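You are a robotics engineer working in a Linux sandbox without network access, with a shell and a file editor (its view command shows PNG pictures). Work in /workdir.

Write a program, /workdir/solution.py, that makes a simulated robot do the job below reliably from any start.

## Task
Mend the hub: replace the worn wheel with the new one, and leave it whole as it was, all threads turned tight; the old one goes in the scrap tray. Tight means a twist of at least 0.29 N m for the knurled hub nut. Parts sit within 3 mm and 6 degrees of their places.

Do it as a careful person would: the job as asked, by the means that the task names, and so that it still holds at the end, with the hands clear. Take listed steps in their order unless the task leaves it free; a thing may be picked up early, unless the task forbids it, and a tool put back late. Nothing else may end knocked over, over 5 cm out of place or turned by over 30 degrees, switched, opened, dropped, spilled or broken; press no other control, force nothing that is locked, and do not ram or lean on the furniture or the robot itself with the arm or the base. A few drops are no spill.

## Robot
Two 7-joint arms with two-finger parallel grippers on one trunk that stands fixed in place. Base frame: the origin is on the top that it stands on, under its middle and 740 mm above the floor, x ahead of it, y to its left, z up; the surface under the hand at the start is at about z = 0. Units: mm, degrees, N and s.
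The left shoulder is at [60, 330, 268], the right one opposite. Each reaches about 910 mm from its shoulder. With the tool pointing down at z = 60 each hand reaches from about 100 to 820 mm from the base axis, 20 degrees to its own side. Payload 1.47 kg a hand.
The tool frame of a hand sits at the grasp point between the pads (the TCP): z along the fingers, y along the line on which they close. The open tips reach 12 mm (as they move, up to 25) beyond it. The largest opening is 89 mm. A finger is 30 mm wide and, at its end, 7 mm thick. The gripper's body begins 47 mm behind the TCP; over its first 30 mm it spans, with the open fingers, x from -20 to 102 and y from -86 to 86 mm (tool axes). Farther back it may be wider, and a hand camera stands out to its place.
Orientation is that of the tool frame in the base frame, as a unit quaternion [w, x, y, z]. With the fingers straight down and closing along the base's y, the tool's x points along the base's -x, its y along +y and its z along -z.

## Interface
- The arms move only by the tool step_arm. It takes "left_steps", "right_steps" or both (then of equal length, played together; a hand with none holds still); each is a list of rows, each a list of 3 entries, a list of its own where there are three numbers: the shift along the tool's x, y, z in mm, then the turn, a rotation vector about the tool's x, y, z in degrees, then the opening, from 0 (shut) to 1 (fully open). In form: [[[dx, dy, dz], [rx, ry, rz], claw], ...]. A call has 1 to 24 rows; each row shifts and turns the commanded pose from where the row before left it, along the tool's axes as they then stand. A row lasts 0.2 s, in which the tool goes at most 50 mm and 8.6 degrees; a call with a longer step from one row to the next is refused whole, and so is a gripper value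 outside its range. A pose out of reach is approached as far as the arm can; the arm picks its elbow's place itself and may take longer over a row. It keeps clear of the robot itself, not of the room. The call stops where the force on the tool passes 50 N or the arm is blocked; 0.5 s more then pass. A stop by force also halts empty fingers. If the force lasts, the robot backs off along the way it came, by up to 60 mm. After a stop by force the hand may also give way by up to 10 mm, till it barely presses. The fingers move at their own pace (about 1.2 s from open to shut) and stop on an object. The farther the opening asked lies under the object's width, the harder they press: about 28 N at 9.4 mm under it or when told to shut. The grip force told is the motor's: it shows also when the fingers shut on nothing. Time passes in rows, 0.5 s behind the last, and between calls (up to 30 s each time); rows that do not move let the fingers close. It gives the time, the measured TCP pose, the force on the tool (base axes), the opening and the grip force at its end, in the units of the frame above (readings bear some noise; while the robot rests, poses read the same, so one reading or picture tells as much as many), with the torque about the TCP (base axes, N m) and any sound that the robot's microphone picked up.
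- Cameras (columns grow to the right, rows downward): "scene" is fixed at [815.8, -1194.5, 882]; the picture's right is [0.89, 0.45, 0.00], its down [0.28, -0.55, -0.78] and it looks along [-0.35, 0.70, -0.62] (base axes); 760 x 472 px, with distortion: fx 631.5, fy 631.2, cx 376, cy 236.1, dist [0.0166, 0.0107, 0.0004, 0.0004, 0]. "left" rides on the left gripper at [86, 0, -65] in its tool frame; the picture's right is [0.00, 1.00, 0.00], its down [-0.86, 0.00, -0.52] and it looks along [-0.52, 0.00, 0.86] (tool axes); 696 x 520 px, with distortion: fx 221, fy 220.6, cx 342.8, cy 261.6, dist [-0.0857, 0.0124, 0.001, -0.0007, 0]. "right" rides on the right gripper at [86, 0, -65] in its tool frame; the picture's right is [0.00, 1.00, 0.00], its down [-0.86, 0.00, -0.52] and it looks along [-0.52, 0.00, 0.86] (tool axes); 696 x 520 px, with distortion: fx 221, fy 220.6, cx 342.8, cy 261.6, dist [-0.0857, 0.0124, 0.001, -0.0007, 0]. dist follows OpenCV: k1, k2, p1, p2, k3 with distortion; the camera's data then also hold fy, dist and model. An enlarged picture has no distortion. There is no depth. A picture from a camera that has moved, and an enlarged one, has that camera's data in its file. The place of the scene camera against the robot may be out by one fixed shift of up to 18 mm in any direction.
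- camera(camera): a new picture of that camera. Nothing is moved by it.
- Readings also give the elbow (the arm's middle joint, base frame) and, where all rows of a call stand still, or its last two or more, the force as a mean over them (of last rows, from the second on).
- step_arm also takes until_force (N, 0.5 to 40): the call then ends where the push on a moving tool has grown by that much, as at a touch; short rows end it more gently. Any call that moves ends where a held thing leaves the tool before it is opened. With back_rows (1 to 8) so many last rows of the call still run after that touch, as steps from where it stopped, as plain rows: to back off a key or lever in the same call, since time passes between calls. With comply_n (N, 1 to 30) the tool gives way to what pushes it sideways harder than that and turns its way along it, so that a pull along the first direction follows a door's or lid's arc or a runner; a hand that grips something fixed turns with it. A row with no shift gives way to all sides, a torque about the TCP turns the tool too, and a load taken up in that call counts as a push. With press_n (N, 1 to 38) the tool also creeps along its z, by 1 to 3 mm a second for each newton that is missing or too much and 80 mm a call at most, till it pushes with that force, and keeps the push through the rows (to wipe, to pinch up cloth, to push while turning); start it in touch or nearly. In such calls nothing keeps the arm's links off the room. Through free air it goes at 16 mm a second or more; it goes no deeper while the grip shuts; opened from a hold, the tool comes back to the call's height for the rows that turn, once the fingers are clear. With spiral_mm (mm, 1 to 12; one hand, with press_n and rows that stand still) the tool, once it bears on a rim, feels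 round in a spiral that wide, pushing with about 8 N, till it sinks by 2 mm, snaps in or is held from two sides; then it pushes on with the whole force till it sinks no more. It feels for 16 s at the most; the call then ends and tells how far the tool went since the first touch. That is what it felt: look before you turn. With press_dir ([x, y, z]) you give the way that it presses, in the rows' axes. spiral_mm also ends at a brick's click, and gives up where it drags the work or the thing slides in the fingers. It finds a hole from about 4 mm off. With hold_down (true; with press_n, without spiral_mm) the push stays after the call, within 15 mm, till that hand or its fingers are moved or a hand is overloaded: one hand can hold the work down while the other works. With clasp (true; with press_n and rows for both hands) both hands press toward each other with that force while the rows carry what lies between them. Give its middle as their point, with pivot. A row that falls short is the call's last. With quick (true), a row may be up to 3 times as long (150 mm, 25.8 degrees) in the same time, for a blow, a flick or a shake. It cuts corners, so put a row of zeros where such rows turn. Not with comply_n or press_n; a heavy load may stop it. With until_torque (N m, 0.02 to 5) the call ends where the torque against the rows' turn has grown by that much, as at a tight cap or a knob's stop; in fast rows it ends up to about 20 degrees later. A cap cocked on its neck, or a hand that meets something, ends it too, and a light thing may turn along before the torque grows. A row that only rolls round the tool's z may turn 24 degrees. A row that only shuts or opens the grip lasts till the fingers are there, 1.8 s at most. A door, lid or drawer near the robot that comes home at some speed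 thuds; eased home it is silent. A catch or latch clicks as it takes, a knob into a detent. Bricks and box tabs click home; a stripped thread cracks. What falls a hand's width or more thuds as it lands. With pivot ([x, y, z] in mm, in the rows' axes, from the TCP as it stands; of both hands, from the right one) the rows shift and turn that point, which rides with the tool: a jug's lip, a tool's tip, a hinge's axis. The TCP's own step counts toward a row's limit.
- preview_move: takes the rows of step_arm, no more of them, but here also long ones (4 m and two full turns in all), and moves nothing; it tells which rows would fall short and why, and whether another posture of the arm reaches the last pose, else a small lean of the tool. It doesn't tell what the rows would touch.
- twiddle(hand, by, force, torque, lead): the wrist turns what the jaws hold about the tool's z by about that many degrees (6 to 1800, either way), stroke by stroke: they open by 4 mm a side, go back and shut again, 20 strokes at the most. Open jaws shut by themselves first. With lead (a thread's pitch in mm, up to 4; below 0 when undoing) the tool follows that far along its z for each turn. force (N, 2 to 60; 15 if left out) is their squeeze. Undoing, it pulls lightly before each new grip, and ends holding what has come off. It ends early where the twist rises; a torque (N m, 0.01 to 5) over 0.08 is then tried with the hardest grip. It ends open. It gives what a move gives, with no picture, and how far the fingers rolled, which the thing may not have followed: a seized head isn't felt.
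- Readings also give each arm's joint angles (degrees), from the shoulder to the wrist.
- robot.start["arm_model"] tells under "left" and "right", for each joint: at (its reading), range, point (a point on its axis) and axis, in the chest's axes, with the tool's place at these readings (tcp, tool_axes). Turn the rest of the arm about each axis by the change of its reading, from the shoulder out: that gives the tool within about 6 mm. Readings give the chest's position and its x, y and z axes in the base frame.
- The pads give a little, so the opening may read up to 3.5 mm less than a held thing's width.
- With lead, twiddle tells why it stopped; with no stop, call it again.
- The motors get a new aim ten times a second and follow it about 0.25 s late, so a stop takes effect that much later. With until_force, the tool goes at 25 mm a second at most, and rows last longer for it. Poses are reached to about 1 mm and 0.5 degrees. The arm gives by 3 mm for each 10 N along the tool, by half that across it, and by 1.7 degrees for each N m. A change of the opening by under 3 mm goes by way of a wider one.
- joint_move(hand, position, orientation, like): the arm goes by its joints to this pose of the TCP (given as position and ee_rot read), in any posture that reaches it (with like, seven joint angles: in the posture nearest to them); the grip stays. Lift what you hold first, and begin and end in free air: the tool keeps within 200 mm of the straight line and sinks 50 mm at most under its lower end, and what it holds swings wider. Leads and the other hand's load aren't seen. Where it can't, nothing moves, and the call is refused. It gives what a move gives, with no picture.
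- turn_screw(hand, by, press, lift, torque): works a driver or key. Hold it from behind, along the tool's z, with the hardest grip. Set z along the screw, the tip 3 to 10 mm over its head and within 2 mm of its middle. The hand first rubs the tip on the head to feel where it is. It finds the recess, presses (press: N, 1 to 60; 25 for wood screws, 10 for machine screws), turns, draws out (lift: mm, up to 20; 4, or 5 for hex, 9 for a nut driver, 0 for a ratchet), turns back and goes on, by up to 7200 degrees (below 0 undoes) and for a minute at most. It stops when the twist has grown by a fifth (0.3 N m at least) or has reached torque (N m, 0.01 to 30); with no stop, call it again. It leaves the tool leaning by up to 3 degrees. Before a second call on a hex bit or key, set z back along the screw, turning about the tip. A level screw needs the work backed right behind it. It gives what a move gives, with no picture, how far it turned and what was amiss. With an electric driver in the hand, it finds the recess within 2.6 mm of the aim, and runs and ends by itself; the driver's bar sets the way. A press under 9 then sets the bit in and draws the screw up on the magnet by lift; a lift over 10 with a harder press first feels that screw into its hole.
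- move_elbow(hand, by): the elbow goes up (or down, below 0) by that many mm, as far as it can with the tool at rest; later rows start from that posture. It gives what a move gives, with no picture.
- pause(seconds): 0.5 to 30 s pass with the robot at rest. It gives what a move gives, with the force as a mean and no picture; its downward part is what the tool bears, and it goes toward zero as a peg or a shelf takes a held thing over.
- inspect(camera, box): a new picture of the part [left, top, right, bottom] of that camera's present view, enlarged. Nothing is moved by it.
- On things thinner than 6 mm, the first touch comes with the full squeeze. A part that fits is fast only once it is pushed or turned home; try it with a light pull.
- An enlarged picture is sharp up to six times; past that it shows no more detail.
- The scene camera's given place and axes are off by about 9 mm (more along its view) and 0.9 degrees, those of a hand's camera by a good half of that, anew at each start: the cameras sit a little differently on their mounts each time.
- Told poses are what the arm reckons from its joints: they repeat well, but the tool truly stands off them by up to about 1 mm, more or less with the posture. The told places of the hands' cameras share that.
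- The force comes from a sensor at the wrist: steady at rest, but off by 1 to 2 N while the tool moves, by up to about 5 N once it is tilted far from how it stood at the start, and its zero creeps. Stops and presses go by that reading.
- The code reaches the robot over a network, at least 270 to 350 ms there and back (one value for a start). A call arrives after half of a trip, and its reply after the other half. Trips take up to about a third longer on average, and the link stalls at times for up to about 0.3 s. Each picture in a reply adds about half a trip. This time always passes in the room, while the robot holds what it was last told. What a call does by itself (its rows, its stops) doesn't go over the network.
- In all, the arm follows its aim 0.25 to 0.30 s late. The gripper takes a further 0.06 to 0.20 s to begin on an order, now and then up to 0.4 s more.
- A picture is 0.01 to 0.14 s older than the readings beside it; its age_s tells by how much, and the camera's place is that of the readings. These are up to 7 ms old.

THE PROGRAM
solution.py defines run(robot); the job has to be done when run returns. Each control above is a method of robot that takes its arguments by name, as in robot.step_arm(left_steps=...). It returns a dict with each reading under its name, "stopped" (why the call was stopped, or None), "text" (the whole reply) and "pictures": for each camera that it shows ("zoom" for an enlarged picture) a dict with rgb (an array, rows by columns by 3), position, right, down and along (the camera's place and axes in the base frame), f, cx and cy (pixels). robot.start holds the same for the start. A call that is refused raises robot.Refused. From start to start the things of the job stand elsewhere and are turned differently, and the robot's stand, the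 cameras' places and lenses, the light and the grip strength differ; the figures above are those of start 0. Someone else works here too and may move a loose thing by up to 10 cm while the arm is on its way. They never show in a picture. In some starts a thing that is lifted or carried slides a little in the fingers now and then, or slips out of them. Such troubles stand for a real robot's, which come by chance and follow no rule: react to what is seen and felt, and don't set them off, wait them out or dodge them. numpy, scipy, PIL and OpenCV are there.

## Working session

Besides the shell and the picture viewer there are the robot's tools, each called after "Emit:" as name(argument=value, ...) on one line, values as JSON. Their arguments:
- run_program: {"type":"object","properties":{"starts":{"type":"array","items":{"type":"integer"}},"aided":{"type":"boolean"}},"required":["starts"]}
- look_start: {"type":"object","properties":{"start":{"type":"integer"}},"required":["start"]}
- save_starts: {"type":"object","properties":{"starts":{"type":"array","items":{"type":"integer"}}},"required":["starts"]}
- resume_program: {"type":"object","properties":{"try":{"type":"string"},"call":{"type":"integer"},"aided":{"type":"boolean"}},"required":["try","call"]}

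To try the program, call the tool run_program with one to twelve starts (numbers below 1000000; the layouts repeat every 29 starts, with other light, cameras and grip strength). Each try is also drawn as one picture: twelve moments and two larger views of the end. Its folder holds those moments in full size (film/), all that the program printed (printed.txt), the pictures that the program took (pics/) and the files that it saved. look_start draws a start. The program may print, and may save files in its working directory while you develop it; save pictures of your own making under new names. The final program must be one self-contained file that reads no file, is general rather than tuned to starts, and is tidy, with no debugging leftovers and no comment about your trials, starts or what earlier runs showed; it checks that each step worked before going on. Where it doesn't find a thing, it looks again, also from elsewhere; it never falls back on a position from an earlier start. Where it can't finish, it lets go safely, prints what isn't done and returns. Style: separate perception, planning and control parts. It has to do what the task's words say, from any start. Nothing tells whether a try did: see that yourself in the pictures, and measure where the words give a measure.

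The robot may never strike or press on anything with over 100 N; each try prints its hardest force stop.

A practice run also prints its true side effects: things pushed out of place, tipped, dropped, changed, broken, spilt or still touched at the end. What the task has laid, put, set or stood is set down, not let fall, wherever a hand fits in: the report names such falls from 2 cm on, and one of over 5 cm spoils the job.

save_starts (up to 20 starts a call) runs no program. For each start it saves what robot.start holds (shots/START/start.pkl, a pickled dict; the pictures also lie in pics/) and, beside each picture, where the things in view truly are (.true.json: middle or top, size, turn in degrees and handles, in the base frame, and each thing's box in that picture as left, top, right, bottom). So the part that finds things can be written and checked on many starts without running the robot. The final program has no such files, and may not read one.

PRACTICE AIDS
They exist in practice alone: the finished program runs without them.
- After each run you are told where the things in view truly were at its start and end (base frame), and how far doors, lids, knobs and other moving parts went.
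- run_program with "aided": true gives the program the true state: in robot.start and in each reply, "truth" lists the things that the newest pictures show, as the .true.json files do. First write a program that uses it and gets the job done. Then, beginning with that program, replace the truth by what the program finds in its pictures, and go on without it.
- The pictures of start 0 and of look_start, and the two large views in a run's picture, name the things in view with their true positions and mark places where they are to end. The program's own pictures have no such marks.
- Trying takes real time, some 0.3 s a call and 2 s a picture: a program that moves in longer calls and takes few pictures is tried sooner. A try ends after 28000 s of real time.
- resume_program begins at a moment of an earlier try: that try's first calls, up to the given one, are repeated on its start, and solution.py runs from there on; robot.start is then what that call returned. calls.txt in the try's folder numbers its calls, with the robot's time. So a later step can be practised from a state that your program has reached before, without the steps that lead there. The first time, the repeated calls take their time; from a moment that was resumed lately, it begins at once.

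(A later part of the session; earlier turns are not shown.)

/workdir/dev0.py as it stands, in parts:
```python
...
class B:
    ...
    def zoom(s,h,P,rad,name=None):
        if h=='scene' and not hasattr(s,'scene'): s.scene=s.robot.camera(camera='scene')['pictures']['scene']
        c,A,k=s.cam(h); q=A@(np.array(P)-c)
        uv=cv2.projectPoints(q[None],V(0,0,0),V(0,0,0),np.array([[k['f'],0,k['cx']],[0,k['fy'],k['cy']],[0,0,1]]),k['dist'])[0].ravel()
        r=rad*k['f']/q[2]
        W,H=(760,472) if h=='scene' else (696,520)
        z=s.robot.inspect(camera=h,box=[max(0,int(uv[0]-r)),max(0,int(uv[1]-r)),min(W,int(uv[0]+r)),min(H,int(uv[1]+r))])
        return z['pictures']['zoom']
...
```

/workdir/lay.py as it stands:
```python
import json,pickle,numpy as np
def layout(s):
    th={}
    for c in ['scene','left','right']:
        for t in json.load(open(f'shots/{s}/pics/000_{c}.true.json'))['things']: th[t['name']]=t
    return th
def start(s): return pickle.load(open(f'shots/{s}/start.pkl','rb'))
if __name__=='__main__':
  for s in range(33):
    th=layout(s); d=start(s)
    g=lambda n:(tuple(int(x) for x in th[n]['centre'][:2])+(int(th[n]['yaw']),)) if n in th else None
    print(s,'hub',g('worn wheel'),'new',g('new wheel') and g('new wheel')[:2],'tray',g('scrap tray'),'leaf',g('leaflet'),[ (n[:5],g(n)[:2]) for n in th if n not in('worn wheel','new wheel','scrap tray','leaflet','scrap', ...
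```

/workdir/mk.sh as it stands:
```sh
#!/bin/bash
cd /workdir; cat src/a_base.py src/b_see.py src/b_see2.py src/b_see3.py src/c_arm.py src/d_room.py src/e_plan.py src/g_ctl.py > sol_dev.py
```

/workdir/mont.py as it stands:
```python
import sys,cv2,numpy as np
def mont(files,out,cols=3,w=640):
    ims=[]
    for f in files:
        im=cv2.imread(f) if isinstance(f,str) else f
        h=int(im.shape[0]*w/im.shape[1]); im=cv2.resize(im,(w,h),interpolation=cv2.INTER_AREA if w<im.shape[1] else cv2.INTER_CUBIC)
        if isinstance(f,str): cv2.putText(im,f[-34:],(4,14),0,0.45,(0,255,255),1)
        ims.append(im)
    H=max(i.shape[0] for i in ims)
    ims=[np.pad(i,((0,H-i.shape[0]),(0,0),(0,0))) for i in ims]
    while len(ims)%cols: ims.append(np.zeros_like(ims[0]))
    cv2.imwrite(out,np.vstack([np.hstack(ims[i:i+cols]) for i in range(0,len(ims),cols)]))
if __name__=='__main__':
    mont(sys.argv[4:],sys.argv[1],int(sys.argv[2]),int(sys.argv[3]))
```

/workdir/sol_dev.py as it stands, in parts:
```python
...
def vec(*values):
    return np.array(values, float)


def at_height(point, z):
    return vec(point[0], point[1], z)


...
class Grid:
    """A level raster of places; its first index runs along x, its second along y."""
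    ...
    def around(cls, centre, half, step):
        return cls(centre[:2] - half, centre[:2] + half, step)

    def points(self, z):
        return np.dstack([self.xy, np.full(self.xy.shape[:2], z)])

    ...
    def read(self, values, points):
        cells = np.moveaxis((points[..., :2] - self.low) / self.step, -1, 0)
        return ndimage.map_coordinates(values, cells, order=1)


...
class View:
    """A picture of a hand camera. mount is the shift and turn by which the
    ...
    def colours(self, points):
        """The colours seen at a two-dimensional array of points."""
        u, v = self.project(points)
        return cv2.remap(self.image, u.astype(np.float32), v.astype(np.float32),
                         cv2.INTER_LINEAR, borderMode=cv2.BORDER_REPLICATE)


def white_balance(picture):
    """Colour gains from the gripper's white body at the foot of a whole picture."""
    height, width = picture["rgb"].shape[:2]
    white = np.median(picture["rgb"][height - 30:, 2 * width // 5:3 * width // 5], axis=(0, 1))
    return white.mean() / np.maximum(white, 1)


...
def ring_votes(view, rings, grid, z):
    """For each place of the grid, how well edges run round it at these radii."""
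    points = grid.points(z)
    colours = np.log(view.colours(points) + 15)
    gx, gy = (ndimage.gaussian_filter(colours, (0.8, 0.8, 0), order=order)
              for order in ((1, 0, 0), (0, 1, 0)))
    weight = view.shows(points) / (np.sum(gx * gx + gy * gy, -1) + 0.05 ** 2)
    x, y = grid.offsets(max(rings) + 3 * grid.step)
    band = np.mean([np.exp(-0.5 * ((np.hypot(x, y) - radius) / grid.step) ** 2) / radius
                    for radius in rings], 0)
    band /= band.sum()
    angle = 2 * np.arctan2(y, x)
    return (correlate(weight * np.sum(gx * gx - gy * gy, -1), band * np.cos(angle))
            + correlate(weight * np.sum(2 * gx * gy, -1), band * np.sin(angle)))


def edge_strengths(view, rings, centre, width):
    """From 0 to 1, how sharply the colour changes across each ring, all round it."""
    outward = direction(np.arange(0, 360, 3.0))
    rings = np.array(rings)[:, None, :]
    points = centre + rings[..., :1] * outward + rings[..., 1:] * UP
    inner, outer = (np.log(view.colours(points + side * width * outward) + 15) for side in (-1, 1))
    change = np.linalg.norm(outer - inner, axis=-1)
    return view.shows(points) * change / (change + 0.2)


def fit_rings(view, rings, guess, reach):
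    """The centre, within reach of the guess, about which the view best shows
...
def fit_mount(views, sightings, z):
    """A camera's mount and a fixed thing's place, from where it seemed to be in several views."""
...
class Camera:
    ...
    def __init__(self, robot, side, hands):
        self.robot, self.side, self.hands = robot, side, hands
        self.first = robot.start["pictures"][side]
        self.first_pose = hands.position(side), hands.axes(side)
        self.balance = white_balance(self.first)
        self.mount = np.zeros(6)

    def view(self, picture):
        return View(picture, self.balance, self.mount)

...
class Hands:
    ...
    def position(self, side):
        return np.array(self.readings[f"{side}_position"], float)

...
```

Emit:
run_program(starts=[13,24,28,22,36,39], aided=true)

```text
start 13: the program ran to its end; ended at 76 s after 44 calls; force stops 0; side effects: none; picture: runs/012_start13/film.png
truly, at the start (base frame, mm): new wheel middle [172.0, 55.0, 63.0], turned -49.0 degrees; outer flange middle [308.0, -202.0, 86.0], turned -45.0 degrees; keyed collar middle [308.0, -202.0, 98.0], turned -45.0 degrees; knurled hub nut middle [308.0, -202.0, 113.0], turned -45.0 degrees; worn wheel middle [308.0, -202.0, 73.0], turned -45.0 degrees; scrap top [493.0, -460.0, 4.0], turned -49.0 degrees; leaflet middle [490.0, 21.0, 133.0], turned -48.0 degrees; scrap tray middle [493.0, -460.0, 13.0], turned -49.0 degrees; wheel rest middle [172.0, 55.0, 33.0], turned -49.0 degrees
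truly, at the end (base frame, mm): new wheel middle [172.0, 55.0, 63.0], turned -49.0 degrees; outer flange middle [308.0, -202.0, 86.0], turned -45.0 degrees; keyed collar middle [308.0, -202.0, 98.0], turned -45.0 degrees; knurled hub nut middle [308.0, -202.0, 113.0], turned -45.0 degrees; worn wheel middle [308.0, -202.0, 73.0], turned -45.0 degrees; scrap top [493.0, -460.0, 4.0], turned -49.0 degrees; wheel rest middle [172.0, 55.0, 33.0], turned -49.0 degrees; leaflet middle [490.0, 21.0, 133.0], turned -48.0 degrees; scrap tray middle [493.0, -460.0, 13.0], turned -49.0 degrees
(array([0.71325045, 0.70090926, 0.        ]), np.float64(528.9175306864602)) Placed(place=array([417., -34.,   0.]), angle=41.5) Placed(place=array([ 492., -454.,    0.]), angle=-51.0)
swing left [29.  8. 33. 15.  7.  5. 54.] 5.6 [-2.  -0.2  1.6  0.3  0.5 -0.2 -0.7] [-0.1  0.3 -0.5 -0.2  0.1]
swing right [ 50.   6.  18.  34.  10.  41. 121.] 3.4 [-1.4  0.5  1.3 -0.   1.  -0.1 -1. ] [-0.2  0.2 -0.8  0.4  0.2]
swing right [ 9. 20. 13.  5.  5. 25. 89.] 3.4 [-0.9  0.   0.8  0.1  0.3 -0.1 -0.3] [ 0.5 -0.1  0.3 -0.1  0. ]
swing right [ 9.  1. 22. 19. 17. 17. 90.] 3.4 [-0.3  0.3  0.2 -0.1  0.1  0.1 -0.1] [ 0.1 -0.2 -0.8 -0.1 -0.1]
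swing right [23. 12. 12. 27.  4. 13. 80.] 3.1 [-0.1  0.1  0.1 -0.  -0.   0.1  0.2] [ 0.2 -0.1 -0.1 -0.2  0.1]
swing right [ 30.   6.  24.  17.  14.  14. 126.] 4.0 [ 0.2 -0.1 -0.3 -0.1 -0.1  0.1  0.2] [-0.3 -0.2  0.6 -0.1  0. ]
swing left [ 39.  57.  25.  34.  14.  20. 133.] 3.7 [-1.1 -0.1  1.6 -0.1 -0.9 -0.   0.8] [-0.3 -0.7 -0.2  0.2  0.1]
swing left [12. 21. 17. 11. 12.  8. 84.] 3.2 [-0.3 -0.1  0.4  0.3 -0.1 -0.2 -0.1] [-0.7 -0.1 -0.3 -0.3  0. ]
swing left [17.  1. 10. 17.  3. 18. 96.] 3.5 [ 1.4 -0.2 -1.4  0.3  0.2 -0.1 -0.1] [-0.3  0.3  0.  -0.1 -0.2]
swing left [ 8. 17. 17. 42. 10. 26. 84.] 3.2 [ 1.5 -0.3 -2.4  0.   1.3 -0.2 -0.8] [-0.1 -0.2  0.2 -0.2 -0.1]
swing left [25. 72. 34. 90.  1. 19. 66.] 3.4 [-1.7 -0.1  1.5  0.4  0.8 -0.4 -0.7] [-0.   0.3 -0.5  0.2 -0. ]
[ 0.3  -0.    0.5   0.13  0.23]
[-0.   -0.    0.5  -0.44 -0.17]
[-0.    0.1  -0.4   0.03 -0.11]
[-0.2  -0.3  -0.1   0.13  0.23]
[-0.3  -0.3  -0.2   0.03 -0.06]
[ 0.1   0.7  -0.2   0.03 -0.06]
[-0.4  -0.6   0.2   0.03 -0.11]
[0.1  0.7  0.4  0.13 0.23]
[-0.1  -0.2   0.2  -0.44 -0.06]

start 24: the program ran to its end; ended at 78 s after 44 calls; force stops 0; side effects: none; picture: runs/012_start24/film.png
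truly, at the start (base frame, mm): new wheel middle [127.0, 121.0, 63.0], turned -37.0 degrees; outer flange middle [237.0, -131.0, 86.0], turned -45.0 degrees; keyed collar middle [237.0, -131.0, 98.0], turned -45.0 degrees; knurled hub nut middle [237.0, -131.0, 113.0], turned -45.0 degrees; worn wheel middle [237.0, -131.0, 73.0], turned -45.0 degrees; scrap top [325.0, -344.0, 4.0], turned -30.0 degrees; leaflet middle [519.0, 49.0, 133.0], turned -47.0 degrees; scrap tray middle [325.0, -344.0, 13.0], turned -30.0 degrees
truly, at the end (base frame, mm): new wheel middle [127.0, 121.0, 63.0], turned -37.0 degrees; outer flange middle [237.0, -131.0, 86.0], turned -45.0 degrees; keyed collar middle [237.0, -131.0, 98.0], turned -45.0 degrees; knurled hub nut middle [237.0, -131.0, 113.0], turned -45.0 degrees; worn wheel middle [237.0, -131.0, 73.0], turned -45.0 degrees; scrap top [325.0, -344.0, 4.0], turned -30.0 degrees; wheel rest middle [127.0, 121.0, 33.0], turned -37.0 degrees; scrap tray middle [325.0, -344.0, 13.0], turned -30.0 degrees
(array([0.70710678, 0.70710678, 0.        ]), np.float64(534.2295808265224)) Placed(place=array([444.,  -4.,   0.]), angle=43.0) Placed(place=array([ 324., -343.,    0.]), angle=-30.0)
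swing left [30.  8. 34. 15.  7.  5. 54.] 5.3 [ 1.4 -0.1 -1.1  0.1 -0.4 -0.2  0.4] [-0.1  0.1 -0.7  0.1  0.1]
swing right [ 70.   3.  18.  36.  11.  40. 121.] 3.5 [-1.3  0.3  1.2  0.   0.8 -0.2 -0.7] [-0.   0.1  0.  -0.  -0. ]
swing right [11. 19. 14.  6.  7. 26. 87.] 3.4 [-1.4 -0.   0.9  0.1  0.7 -0.2 -1.2] [-0.2 -0.   0.3  0.2  0.3]
swing right [ 9.  2. 22. 19. 18. 16. 91.] 3.3 [-1.1 -0.   1.1 -0.2  0.7  0.2 -0.5] [-0.1  0.  -0.1 -0.  -0. ]
swing right [24. 13. 11. 27.  5. 12. 79.] 3.2 [ 0.2  0.2 -0.1 -0.1 -0.2  0.1  0.2] [-0.4  0.2 -0.4  0.1  0.1]
swing right [ 50.   9.  25.  19.  16.  12. 124.] 4.0 [ 0.5 -0.3 -0.3  0.3 -0.2 -0.3  0.3] [-0.1 -0.2 -0.2 -0.   0.4]
swing left [ 37.  37.  14.   5.   5.  31. 138.] 3.9 [-4.3 -0.2  4.9 -0.  -1.5 -0.   1.2] [-0.4 -0.1 -0.4  0.1  0.1]
swing left [11. 19. 11.  5.  3. 14. 89.] 3.4 [ 4.7 -0.1 -4.5  0.1 -0.4 -0.   0.4] [-0.2  0.5  0.3  0.1  0.1]
swing left [ 13.   2.   3.  16.   0.  18. 100.] 3.7 [ 6.7 -0.  -6.8  0.  -0.1  0.2 -0.1] [-0.4  0.7  0.1  0.   0. ]
swing left [13. 11. 16. 31.  1. 20. 87.] 3.3 [ 1.  -0.3 -1.   0.4  0.1 -0.3  0.2] [-0.3 -0.2 -0.3  0.1 -0.4]
swing left [ 11.  78.   0.  70.   9.   8. 164.] 4.8 [-1.6 -0.3  1.1  0.   1.   0.2 -1.3] [-0.2  0.1 -0.1 -0.   0. ]
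[ 0.   -0.    0.2  -0.03  0.  ]
[-0.1  -0.    0.2  -0.03  0.  ]
[-0.1  -0.    0.1  -0.03  0.  ]
[ 0.4  -0.   -0.5  -0.03  0.  ]
[ 0.4  -0.1  -0.5  -0.03  0.  ]
[-0.6  -0.2   0.7   0.44  0.  ]
[-0.1   0.5  -0.3  -0.18  0.  ]
[ 0.2  -0.2  -0.3  -0.18  0.  ]
[ 0.1  -0.3   0.7  -0.13  0.  ]

start 28: the program crashed; ended at 19 s after 11 calls; force stops 0; side effects: none; picture: runs/012_start28/film.png
truly, at the start (base frame, mm): new wheel middle [121.0, -100.0, 63.0], turned -72.0 degrees; outer flange middle [308.0, -202.0, 86.0], turned -45.0 degrees; keyed collar middle [308.0, -202.0, 98.0], turned -45.0 degrees; knurled hub nut middle [308.0, -202.0, 113.0], turned -45.0 degrees; worn wheel middle [308.0, -202.0, 73.0], turned -45.0 degrees; scrap top [576.0, -360.0, 4.0], turned -30.0 degrees; leaflet middle [425.0, 63.0, 133.0], turned -30.0 degrees; scrap tray middle [576.0, -360.0, 13.0], turned -30.0 degrees
truly, at the end (base frame, mm): new wheel middle [121.0, -100.0, 63.0], turned -72.0 degrees; outer flange middle [308.0, -202.0, 86.0], turned -45.0 degrees; keyed collar middle [308.0, -202.0, 98.0], turned -45.0 degrees; knurled hub nut middle [308.0, -202.0, 113.0], turned -45.0 degrees; worn wheel middle [308.0, -202.0, 73.0], turned -45.0 degrees; scrap top [576.0, -360.0, 4.0], turned -30.0 degrees; leaflet middle [425.0, 63.0, 133.0], turned -30.0 degrees; wheel rest middle [121.0, -100.0, 33.0], turned -72.0 degrees
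Traceback (most recent call last):
  File "solution.py", line 774, in run
    hands.move(side,pose(p,h),stride=45,settle=1); views.append(cams[side].whole())
    ~~~~~~~~~~^^^^^^^^^^^^^^^^^^^^^^^^^^^^^^^^^^^
  File "solution.py", line 735, in move
    return self.play({side: path + path[-1:] * settle}, **options)
           ~~~~~~~~~^^^^^^^^^^^^^^^^^^^^^^^^^^^^^^^^^^^^^^^^^^^^^^
  File "solution.py", line 725, in play
    raise Trouble("a pose was out of reach")
<run_path>.Trouble: a pose was out of reach

start 22: the program ran to its end; ended at 74 s after 44 calls; force stops 0; side effects: none; picture: runs/012_start22/film.png
truly, at the start (base frame, mm): new wheel middle [174.0, 134.0, 63.0], turned -119.0 degrees; outer flange middle [275.0, -160.0, 86.0], turned -90.0 degrees; keyed collar middle [275.0, -160.0, 98.0], turned -90.0 degrees; knurled hub nut middle [275.0, -160.0, 113.0], turned -90.0 degrees; worn wheel middle [275.0, -160.0, 73.0], turned -90.0 degrees; scrap top [382.0, -491.0, 4.0], turned -92.0 degrees; leaflet middle [549.0, -135.0, 133.0], turned -98.0 degrees
truly, at the end (base frame, mm): new wheel middle [174.0, 134.0, 63.0], turned -119.0 degrees; outer flange middle [275.0, -160.0, 86.0], turned -90.0 degrees; keyed collar middle [275.0, -160.0, 98.0], turned -90.0 degrees; knurled hub nut middle [275.0, -160.0, 113.0], turned -90.0 degrees; worn wheel middle [275.0, -160.0, 73.0], turned -90.0 degrees; scrap top [382.0, -491.0, 4.0], turned -92.0 degrees; wheel rest middle [174.0, 134.0, 33.0], turned -119.0 degrees; scrap tray middle [382.0, -491.0, 13.0], turned -92.0 degrees
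(array([0.99996192, 0.00872654, 0.        ]), np.float64(731.5134777244409)) Placed(place=array([ 459., -127.,    0.]), angle=-8.0) Placed(place=array([ 381., -487.,    0.]), angle=87.0)
swing left [22.  9. 28. 15.  6.  4. 55.] 5.5 [-1.7 -0.1  1.3  0.1  0.6 -0.1 -0.6] [ 0.   0.1  0.  -0.1  0. ]
swing right [ 76.   4.  28.  35.  16.  41. 114.] 3.3 [-1.1  0.2  0.9  0.1  0.7 -0.3 -0.7] [0.4 0.1 0.1 0.  0. ]
swing right [10. 19. 14.  5.  6. 26. 88.] 3.3 [-0.9  0.2  0.5 -0.   0.5  0.1 -0.7] [-0.2 -0.6 -0.6  0.  -0.1]
swing right [ 9.  2. 22. 19. 17. 17. 91.] 3.3 [-0.9  0.2  0.8 -0.3  0.7  0.1 -0.7] [ 0.3  0.4  0.2  0.  -0.1]
swing right [23. 12. 11. 27.  4. 13. 80.] 3.1 [-1.2 -0.1  0.9 -0.1  0.4  0.2 -0.6] [ 0.3  0.3 -0.5  0.   0.1]
swing right [ 40.   7.  25.  18.  15.  13. 124.] 4.0 [ 0.3  0.2 -0.2  0.   0.   0.  -0. ] [ 0.1 -0.3 -0.2  0.1 -0.1]
swing left [ 41.  45.  21.  17.   9.  27. 136.] 3.7 [-3.1 -0.3  3.6 -0.1 -1.5 -0.   0.9] [ 0.   0.1 -0.3  0.  -0. ]
swing left [13. 19. 15.  7.  7. 11. 86.] 3.3 [ 4.  -0.  -4.3  0.   0.5 -0.  -0.3] [-0.5 -0.   0.1  0.  -0.1]
swing left [17.  2.  8. 16.  1. 18. 98.] 3.5 [ 5.9 -0.  -6.   0.1  0.6 -0.  -0.7] [-0.1  0.4 -0.2 -0.2 -0.2]
swing left [14. 12. 19. 34.  5. 22. 84.] 3.2 [-1.3  0.1  1.6 -0.1 -0.5  0.   0.4] [-0.6 -0.1  0.2  0.   0. ]
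swing left [25. 74. 39. 76. 12.  4. 50.] 3.0 [-1.7  0.2  1.2  0.4  1.  -0.6 -1. ] [ 0.2  0.  -0.4  0.1 -0. ]
[-0.42  0.3  -0.1   0.13  0.16]
[ 0.28 -0.4   1.   -0.34  0.16]
[ 0.28 -0.1  -0.1   0.13  0.06]
[-0.02  0.1  -0.8   0.13 -0.55]
[-0.12  0.3   0.1   0.13  0.16]
[-0.22  0.3   0.1  -0.45 -0.05]
[-0.22 -0.6  -0.2   0.02  0.08]
[0.58 0.2  0.7  0.02 0.08]
[-0.02 -0.3  -0.3   0.13  0.06]

start 36: the program ran to its end; ended at 76 s after 44 calls; force stops 0; side effects: none; picture: runs/012_start36/film.png
truly, at the start (base frame, mm): new wheel middle [150.0, 96.0, 63.0], turned -35.0 degrees; outer flange middle [237.0, -131.0, 86.0], turned -45.0 degrees; keyed collar middle [237.0, -131.0, 98.0], turned -45.0 degrees; knurled hub nut middle [237.0, -131.0, 113.0], turned -45.0 degrees; worn wheel middle [237.0, -131.0, 73.0], turned -45.0 degrees; scrap top [406.0, -327.0, 4.0], turned -44.0 degrees; leaflet middle [495.0, -21.0, 133.0], turned -49.0 degrees; scrap tray middle [406.0, -327.0, 13.0], turned -44.0 degrees
truly, at the end (base frame, mm): new wheel middle [150.0, 96.0, 63.0], turned -35.0 degrees; outer flange middle [237.0, -131.0, 86.0], turned -45.0 degrees; keyed collar middle [237.0, -131.0, 98.0], turned -45.0 degrees; knurled hub nut middle [237.0, -131.0, 113.0], turned -45.0 degrees; worn wheel middle [237.0, -131.0, 73.0], turned -45.0 degrees; scrap top [406.0, -327.0, 4.0], turned -44.0 degrees; wheel rest middle [150.0, 96.0, 33.0], turned -35.0 degrees; leaflet middle [495.0, -21.0, 133.0], turned -49.0 degrees; scrap tray middle [406.0, -327.0, 13.0], turned -44.0 degrees
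(array([0.71325045, 0.70090926, 0.        ]), np.float64(528.4438392943323)) Placed(place=array([423., -82.,   0.]), angle=41.5) Placed(place=array([ 405., -325.,    0.]), angle=-45.0)
swing left [52.  3. 49. 15. 14.  6. 48.] 5.3 [-1.6 -0.1  1.   0.1  0.5  0.  -0.9] [-0.1  0.5  0.1 -0.3  0. ]
swing right [ 81.   2.  25.  36.  15.  40. 116.] 3.3 [-1.1  0.1  1.1  0.3  0.5 -0.4 -0.7] [-0.6  0.1 -0.3  0.3 -0.2]
swing right [11. 19. 15.  6.  7. 26. 87.] 3.3 [-1.6 -0.2  1.   0.2  0.7 -0.2 -1. ] [-0.2 -0.5  0.2  0.   0.1]
swing right [ 9.  2. 22. 19. 18. 16. 90.] 3.3 [-1.2  0.   1.   0.   0.8  0.  -0.8] [ 0.2  0.2 -0.5 -0.  -0. ]
swing right [24. 13. 11. 27.  4. 12. 79.] 3.2 [ 0.   0.1  0.  -0.  -0.1 -0.1 -0.2] [ 0.1 -0.1 -0.3  0.1  0.2]
swing right [ 50.   9.  25.  19.  16.  12. 123.] 4.0 [ 0.3 -0.  -0.2 -0.  -0.2 -0.1  0.4] [-0.1 -0.1  0.1 -0.2  0.1]
swing left [ 40.  37.  16.   5.   4.  31. 139.] 3.7 [-4.8 -0.3  5.4  0.  -2.  -0.   1.3] [ 0.1  0.2 -0.2 -0.1  0.2]
swing left [11. 19. 11.  5.  3. 14. 89.] 3.4 [ 4.2 -0.2 -4.   0.2 -0.3 -0.1  0.3] [ 0.1  0.1 -0.1  0.1  0.1]
swing left [ 12.   3.   2.  16.   0.  18. 100.] 3.5 [ 6.3  0.2 -6.3 -0.2 -0.2  0.2  0. ] [-0.5  0.1 -0.4 -0.2 -0.2]
swing left [13. 10. 16. 31.  1. 20. 87.] 3.3 [-0.7  0.1  0.9 -0.1 -0.4  0.1  0.2] [ 0.5 -0.1  0.2  0.  -0.1]
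swing left [ 13.  70.  12.  69.   0.   2. 131.] 4.1 [-1.6 -0.   1.4  0.2  1.1 -0.1 -1. ] [-0.4  0.2 -0.6  0.3  0. ]
[ 0.47 -0.37  0.6  -0.3  -0.18]
[ 0.27 -0.27  0.1   0.11  0.16]
[ 0.27 -0.27  0.1  -0.05  0.16]
[-0.83  0.23 -0.5  -0.05 -0.3 ]
[ 0.37  0.33  0.6  -0.05  0.16]
[-0.63  0.43 -0.6  -0.05  0.16]
[ 0.57  0.03  0.2   0.11 -0.14]
[-0.43  0.13 -0.2   0.11  0.1 ]
[ 0.47 -0.27  0.    0.11 -0.23]

start 39: the program ran to its end; ended at 72 s after 44 calls; force stops 0; side effects: none; picture: runs/012_start39/film.png
truly, at the start (base frame, mm): new wheel middle [190.0, 16.0, 63.0], turned -73.0 degrees; outer flange middle [308.0, -202.0, 86.0], turned -45.0 degrees; keyed collar middle [308.0, -202.0, 98.0], turned -45.0 degrees; knurled hub nut middle [308.0, -202.0, 113.0], turned -45.0 degrees; worn wheel middle [308.0, -202.0, 73.0], turned -45.0 degrees; scrap top [468.0, -369.0, 4.0], turned -31.0 degrees; leaflet middle [585.0, -100.0, 133.0], turned -43.0 degrees; scrap tray middle [468.0, -369.0, 13.0], turned -31.0 degrees; wheel rest middle [190.0, 16.0, 33.0], turned -73.0 degrees
truly, at the end (base frame, mm): new wheel middle [190.0, 16.0, 63.0], turned -73.0 degrees; outer flange middle [308.0, -202.0, 86.0], turned -45.0 degrees; keyed collar middle [308.0, -202.0, 98.0], turned -45.0 degrees; knurled hub nut middle [308.0, -202.0, 113.0], turned -45.0 degrees; worn wheel middle [308.0, -202.0, 73.0], turned -45.0 degrees; scrap top [468.0, -369.0, 4.0], turned -31.0 degrees; wheel rest middle [190.0, 16.0, 33.0], turned -73.0 degrees; leaflet middle [585.0, -100.0, 133.0], turned -43.0 degrees; scrap tray middle [468.0, -369.0, 13.0], turned -31.0 degrees
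(array([0.71325045, 0.70090926, 0.        ]), np.float64(532.4641771073165)) Placed(place=array([ 528., -172.,    0.]), angle=47.5) Placed(place=array([ 465., -367.,    0.]), angle=-30.0)
swing left [20.  9. 26. 15.  5.  5. 56.] 5.2 [-1.5 -0.   1.1 -0.   0.4 -0.  -0.7] [ 0.3  0.   0.1 -0.2  0.1]
swing right [ 49.   6.  18.  34.   9.  41. 122.] 3.4 [-1.6  0.4  1.4 -0.   1.1 -0.1 -1. ] [ 0.2 -0.4 -0.5  0.1  0.2]
swing right [ 9. 20. 13.  5.  5. 25. 89.] 3.2 [-0.8 -0.1  0.6  0.1  0.4 -0.1 -0.6] [-0.1 -0.1  0.8  0.2  0.2]
swing right [ 9.  1. 22. 19. 17. 17. 91.] 3.2 [-0.3 -0.3  0.4  0.2  0.3 -0.  -0.3] [-0.  -0.   0.2  0.   0.2]
swing right [23. 13. 12. 27.  4. 13. 80.] 3.1 [ 0.4  0.1 -0.2 -0.1 -0.2 -0.   0.4] [ 0.1  0.3  0.4 -0.2  0.1]
swing right [ 31.   6.  24.  17.  14.  14. 126.] 3.9 [ 0.1  0.   0.  -0.2 -0.2  0.2  0.1] [-0.4  0.1  0.4 -0.  -0.2]
swing left [ 38.  57.  25.  34.  14.  20. 133.] 3.6 [-1.3 -0.2  1.8 -0.1 -1.2  0.2  0.7] [-0.1  0.4 -0.3  0.1  0.1]
swing left [12. 21. 17. 11. 12.  7. 84.] 3.2 [-0.3 -0.1  0.4  0.   0.   0.2  0.1] [-0.5 -0.   0.1 -0.1 -0.1]
swing left [17.  1. 10. 17.  3. 18. 96.] 3.4 [ 1.2  0.1 -1.3 -0.3  0.5  0.3 -0.1] [ 0.  -0.1  0.   0.1 -0.1]
swing left [ 8. 17. 17. 41. 10. 26. 84.] 3.1 [ 1.4 -0.5 -2.4  0.3  1.3 -0.4 -0.4] [ 0.  -0.5  0.1  0.2 -0.2]
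swing left [24. 59. 34. 81.  3. 24. 48.] 3.1 [-1.7 -0.1  1.6  0.3  0.5 -0.3 -0.2] [-0.5  0.1 -0.2  0.1 -0.2]
[0.58 0.5  0.   0.13 0.24]
[-0.02 -0.8  -0.1  -0.56 -0.3 ]
[-0.62  0.2  -0.1   0.13  0.28]
[ 0.28 -0.3   0.3   0.02  0.16]
[ 0.18 -0.3   0.2   0.02 -0.3 ]
[-0.42  0.6  -0.8   0.02  0.24]
[ 0.38 -0.3   0.1   0.02 -0.3 ]
[ 0.58 -0.2   0.1   0.02  0.28]
[-1.02  0.2   0.1   0.02 -0.31]
```

```bash
cd /workdir && python3 -c "
from lay import *
print(start(28)['right_joint angles'])"; ls runs/012_start13/pics | tr '\n' ' ' | sed 's/[0-9]*_[a-z]*.json//g'; python3 mont.py my/m.png 6 300 $(for s in 13 22 39; do ls runs/012_start$s/pics/*zoom.png | sed -n '1p;2p;5p;6p;7p;9p'; done)
```

```text
[74.2, -40.2, -50.4, 113.8, -29.9, 93.9, -150.7]
 000_left.png  000_right.png  000_scene.png  003_left.png  006_left.png  008_left.png  012_right.png  015_right.png  017_right.png  018_left.png  023_zoom.png  025_zoom.png  028_zoom.png  030_zoom.png  034_zoom.png  037_zoom.png  039_zoom.png  042_zoom.png  044_zoom.png 
```

View /workdir/my/m.png

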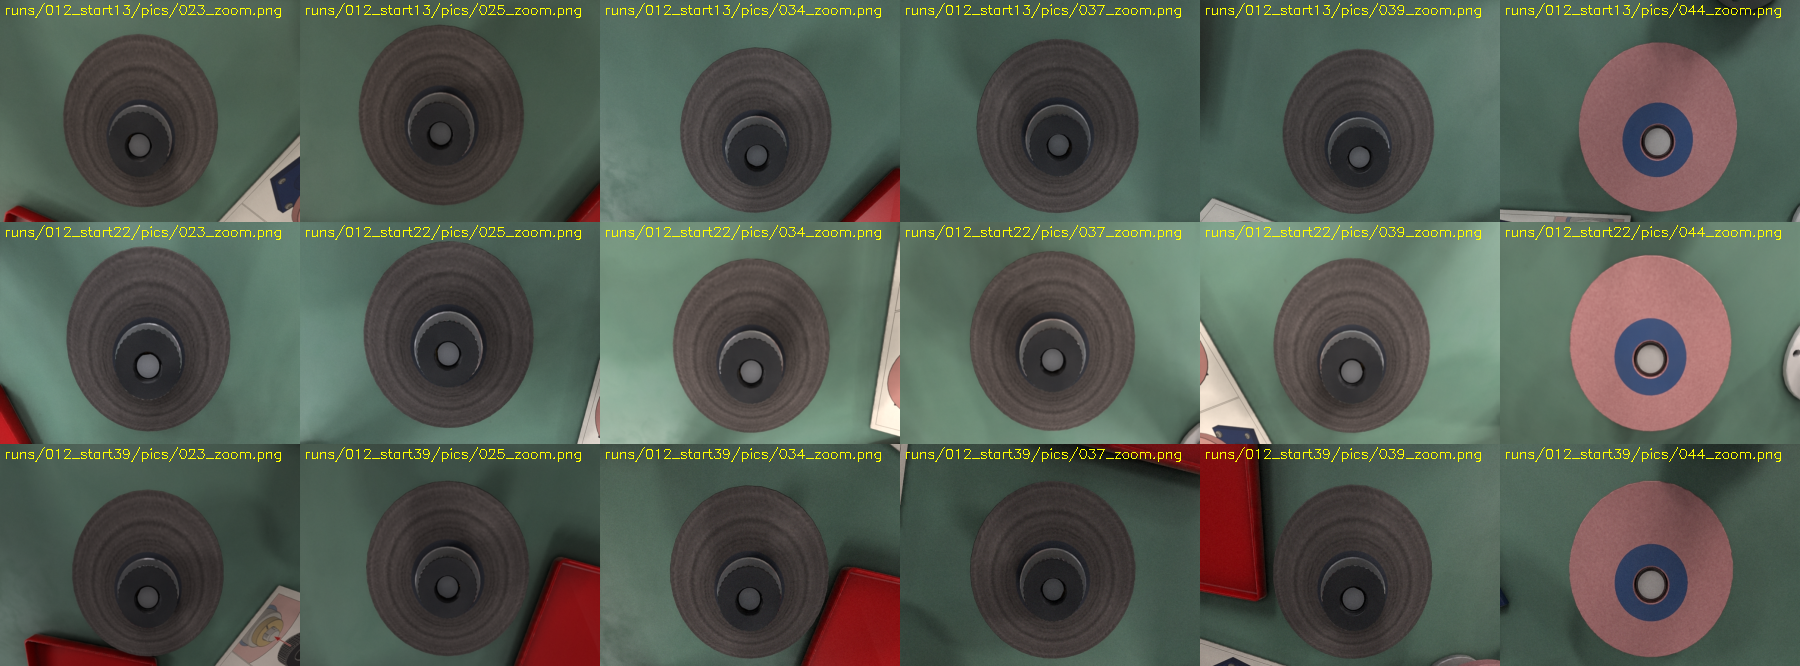

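```bash
cd /workdir && cat >> lay.py <<'E'
def pic(f):
    import cv2
    d=json.load(open(f[:-4]+'.json')); d['rgb']=cv2.imread(f)[...,::-1]; return d
E
python3 - <<'E'
s=open('/workdir/lay.py').read()
i=s.index("if __name__");j=s.index("def pic")
open('/workdir/lay.py','w').write(s[:i]+s[j:]+s[i:j])
s=open('/workdir/src/b_see.py').read()
s=s.replace('''

def white_balance''','''
    def tones(self, points):
        """As colours, on a scale where a change of hue counts for more than a shadow."""
        logs = np.log(self.colours(points) + 15)
        return 2 * logs - logs.mean(-1, keepdims=True)


def white_balance''')
s=s.replace("colours = np.log(view.colours(points) + 15)","tones = view.tones(points)").replace("gaussian_filter(colours,","gaussian_filter(tones,")
open('/workdir/src/b_see.py','w').write(s)
s=open('/workdir/src/b_see2.py').read()
s=s.replace("np.log(view.colours(points + side * width * outward) + 15)","view.tones(points + side * width * outward)")
open('/workdir/src/b_see2.py','w').write(s)
E
./mk.sh; cat > t_cal.py <<'E'
from sol_dev import *
from lay import *
import glob,time
np.set_printoptions(precision=2,suppress=True,linewidth=200)
prof={'w':[],'n':[]};rr=np.arange(10,80,.25)
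for s in (13,22,24,36,39):
    st=start(s);th=layout(s);F=sorted(glob.glob(f'runs/012_start{s}/pics/*zoom.png'));hub=at_height(th['worn wheel']['centre'],66)
    for side,fs in(('right',F[:4]),('left',F[4:8])):
        bal=white_balance(st['pictures'][side]);V=[View(pic(f),bal) for f in fs];t=time.time()
        S=[fit_rings(v,[(75,12.5)],hub+vec(3,-4,0),20) for v in V]
        m,p,res=fit_mount(V,[x[0] for x in S],66)
        print(s,side,'mount',m,'err',(p-hub)[:2],'res %.2f'%res,np.array([x[1] for x in S]),round(time.time()-t,1))
    for f in fs:
        v=View(pic(f),bal,m);c,_=fit_rings(v,[(75,12.5)],hub,10); prof['w'].append(edge_strengths(v,[(r,13) for r in rr],c,.2).mean(1))
    v=View(pic(F[8]),bal,m);nw=at_height(th['new wheel']['centre'],56);c,sup=fit_rings(v,[(75,12.5)],nw,20);print('   new',c-nw,sup)
    prof['n'].append(edge_strengths(v,[(r,13) for r in rr],c,.2).mean(1))
for k in prof:
    p=np.mean(prof[k],0); print(k,[(float(rr[i]),round(float(p[i]),2)) for i in range(1,len(p)-1) if p[i]>p[i-1] and p[i]>=p[i+1] and p[i]>.25])
E
python3 t_cal.py
```

```text
13 right mount [ 8.59  5.51 -3.6   0.06 -0.15 -0.06] err [-0.35 -0.4 ] res 0.45 [1. 1. 1. 1.] 1.2
13 left mount [-6.84 -1.78 -8.38 -0.15  0.21  0.07] err [-1.4   0.95] res 0.49 [1. 1. 1. 1.] 1.3
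   new [-1.47  0.88  0.48] 1.0
22 right mount [ 3.04  4.52  3.52 -0.04  0.05  0.02] err [0.82 1.09] res 0.35 [1. 1. 1. 1.] 1.1
22 left mount [-0.79  2.52 -2.34 -0.11  0.07  0.03] err [0.93 0.13] res 0.21 [1. 1. 1. 1.] 1.4
   new [0.92 0.17 0.98] 1.0
24 right mount [ 0.22 -3.09 -9.45  0.47  0.33  0.14] err [-0.16 -0.96] res 0.39 [1. 1. 1. 1.] 1.1
24 left mount [-2.19  0.27  2.77 -0.12 -0.15 -0.07] err [-0.57 -0.16] res 0.46 [1. 1. 1. 1.] 1.4
   new [-0.66  0.2   0.05] 1.0
36 right mount [ 1.06  2.21  2.05  0.09 -0.12 -0.04] err [0.48 0.46] res 0.38 [1. 1. 1. 1.] 1.4
36 left mount [-2.67  0.67 -3.15  0.2   0.49  0.2 ] err [-0.01 -0.68] res 0.35 [1. 1. 1. 1.] 1.4
   new [ 0.62 -1.18  0.01] 1.0
39 right mount [ 1.79  0.31 -6.71  0.22 -0.02 -0.01] err [-0.3  -0.42] res 0.49 [1. 1. 1. 1.] 1.2
39 left mount [-1.68 -3.45 -1.07  0.11  0.36  0.15] err [-1.91  0.09] res 0.28 [1. 1. 1. 1.] 1.3
   new [-1.39 -0.33  0.34] 1.0
w [(29.5, 0.3), (34.0, 0.37), (43.5, 0.26), (56.25, 0.26), (74.75, 0.49)]
n [(12.5, 0.64), (15.75, 0.72), (17.25, 0.68), (33.75, 0.69), (74.75, 0.61)]
```

```bash
cd /workdir && cat > t_r.py <<'E'
from sol_dev import *
from lay import *
from mont import mont
np.set_printoptions(precision=2,suppress=True,linewidth=200)
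st=start(0);bal=white_balance(st['pictures']['left']);ims=[]
R={'n':[(23.7,19),(10.3,19)],'c':[(22,9),(21,10),(11.7,10)],'f':[(29,13),(28,14),(10.5,14)]}
for n,k,z in((43,'n',0),(47,'c',93),(62,'c',0),(52,'c',140),(65,'f',79),(70,'f',142)):
    p=pic(f'runs/008_start0/pics/{n:03d}_zoom.png');v=View(p,bal);h,w=p['rgb'].shape[:2]
    d=vec((w/2-p['cx'])/p['f'],(h/2-p['cy'])/p['f'],1)@v.axes; top=R[k][1][1]; g=v.position+d*(z+top-v.position[2])/d[2]; g[2]=z
    c,sup=fit_rings(v,R[k],g,20); rr=np.arange(6,32,.1)
    pr=edge_strengths(v,[(r,top) for r in rr],c,.15).mean(1)
    print(n,k,c,sup,[(round(float(rr[i]),1),round(float(pr[i]),2)) for i in range(1,len(pr)-1) if pr[i]>pr[i-1] and pr[i]>=pr[i+1] and pr[i]>.25])
    G=Grid.around(c,33,.11); im=np.clip(v.colours(G.points(c[2]+top))*1.3,0,255).astype('u1')[...,::-1].copy()
    for r,hh in R[k][1:]+R[k][:1]*(k=='n'):
        for a in range(0,360,10): cv2.circle(im,(int(300+r/.11*np.sin(np.radians(a))),int(300+r/.11*np.cos(np.radians(a)))),1,(0,0,255),-1)
    ims.append(im)
mont(ims,'my/m.png',3,520)
E
python3 t_r.py
```

```text
43 n [262.54 180.53 -12.44] 1.0 [(8.9, 0.26), (9.2, 0.26), (10.5, 0.74), (23.6, 0.58)]
47 c [ 301.88 -198.52   84.52] 1.0 [(10.2, 0.46), (11.3, 0.44), (21.4, 0.59), (22.2, 0.43)]
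62 c [263.73  61.43  -8.56] 1.0 [(9.2, 0.46), (11.1, 0.48), (21.4, 0.52), (22.0, 0.4)]
52 c [ 302.53 -198.15  130.94] 0.9916666666666667 [(8.8, 0.32), (11.2, 0.43), (21.3, 0.65), (22.4, 0.39)]
65 f [ 301.64 -198.15   69.63] 1.0 [(10.6, 0.37), (11.2, 0.49), (28.0, 0.56), (29.2, 0.46)]
70 f [ 301.29 -198.06  132.07] 0.925 [(9.2, 0.33), (10.1, 0.27), (11.2, 0.4), (28.0, 0.58), (29.7, 0.32)]
```

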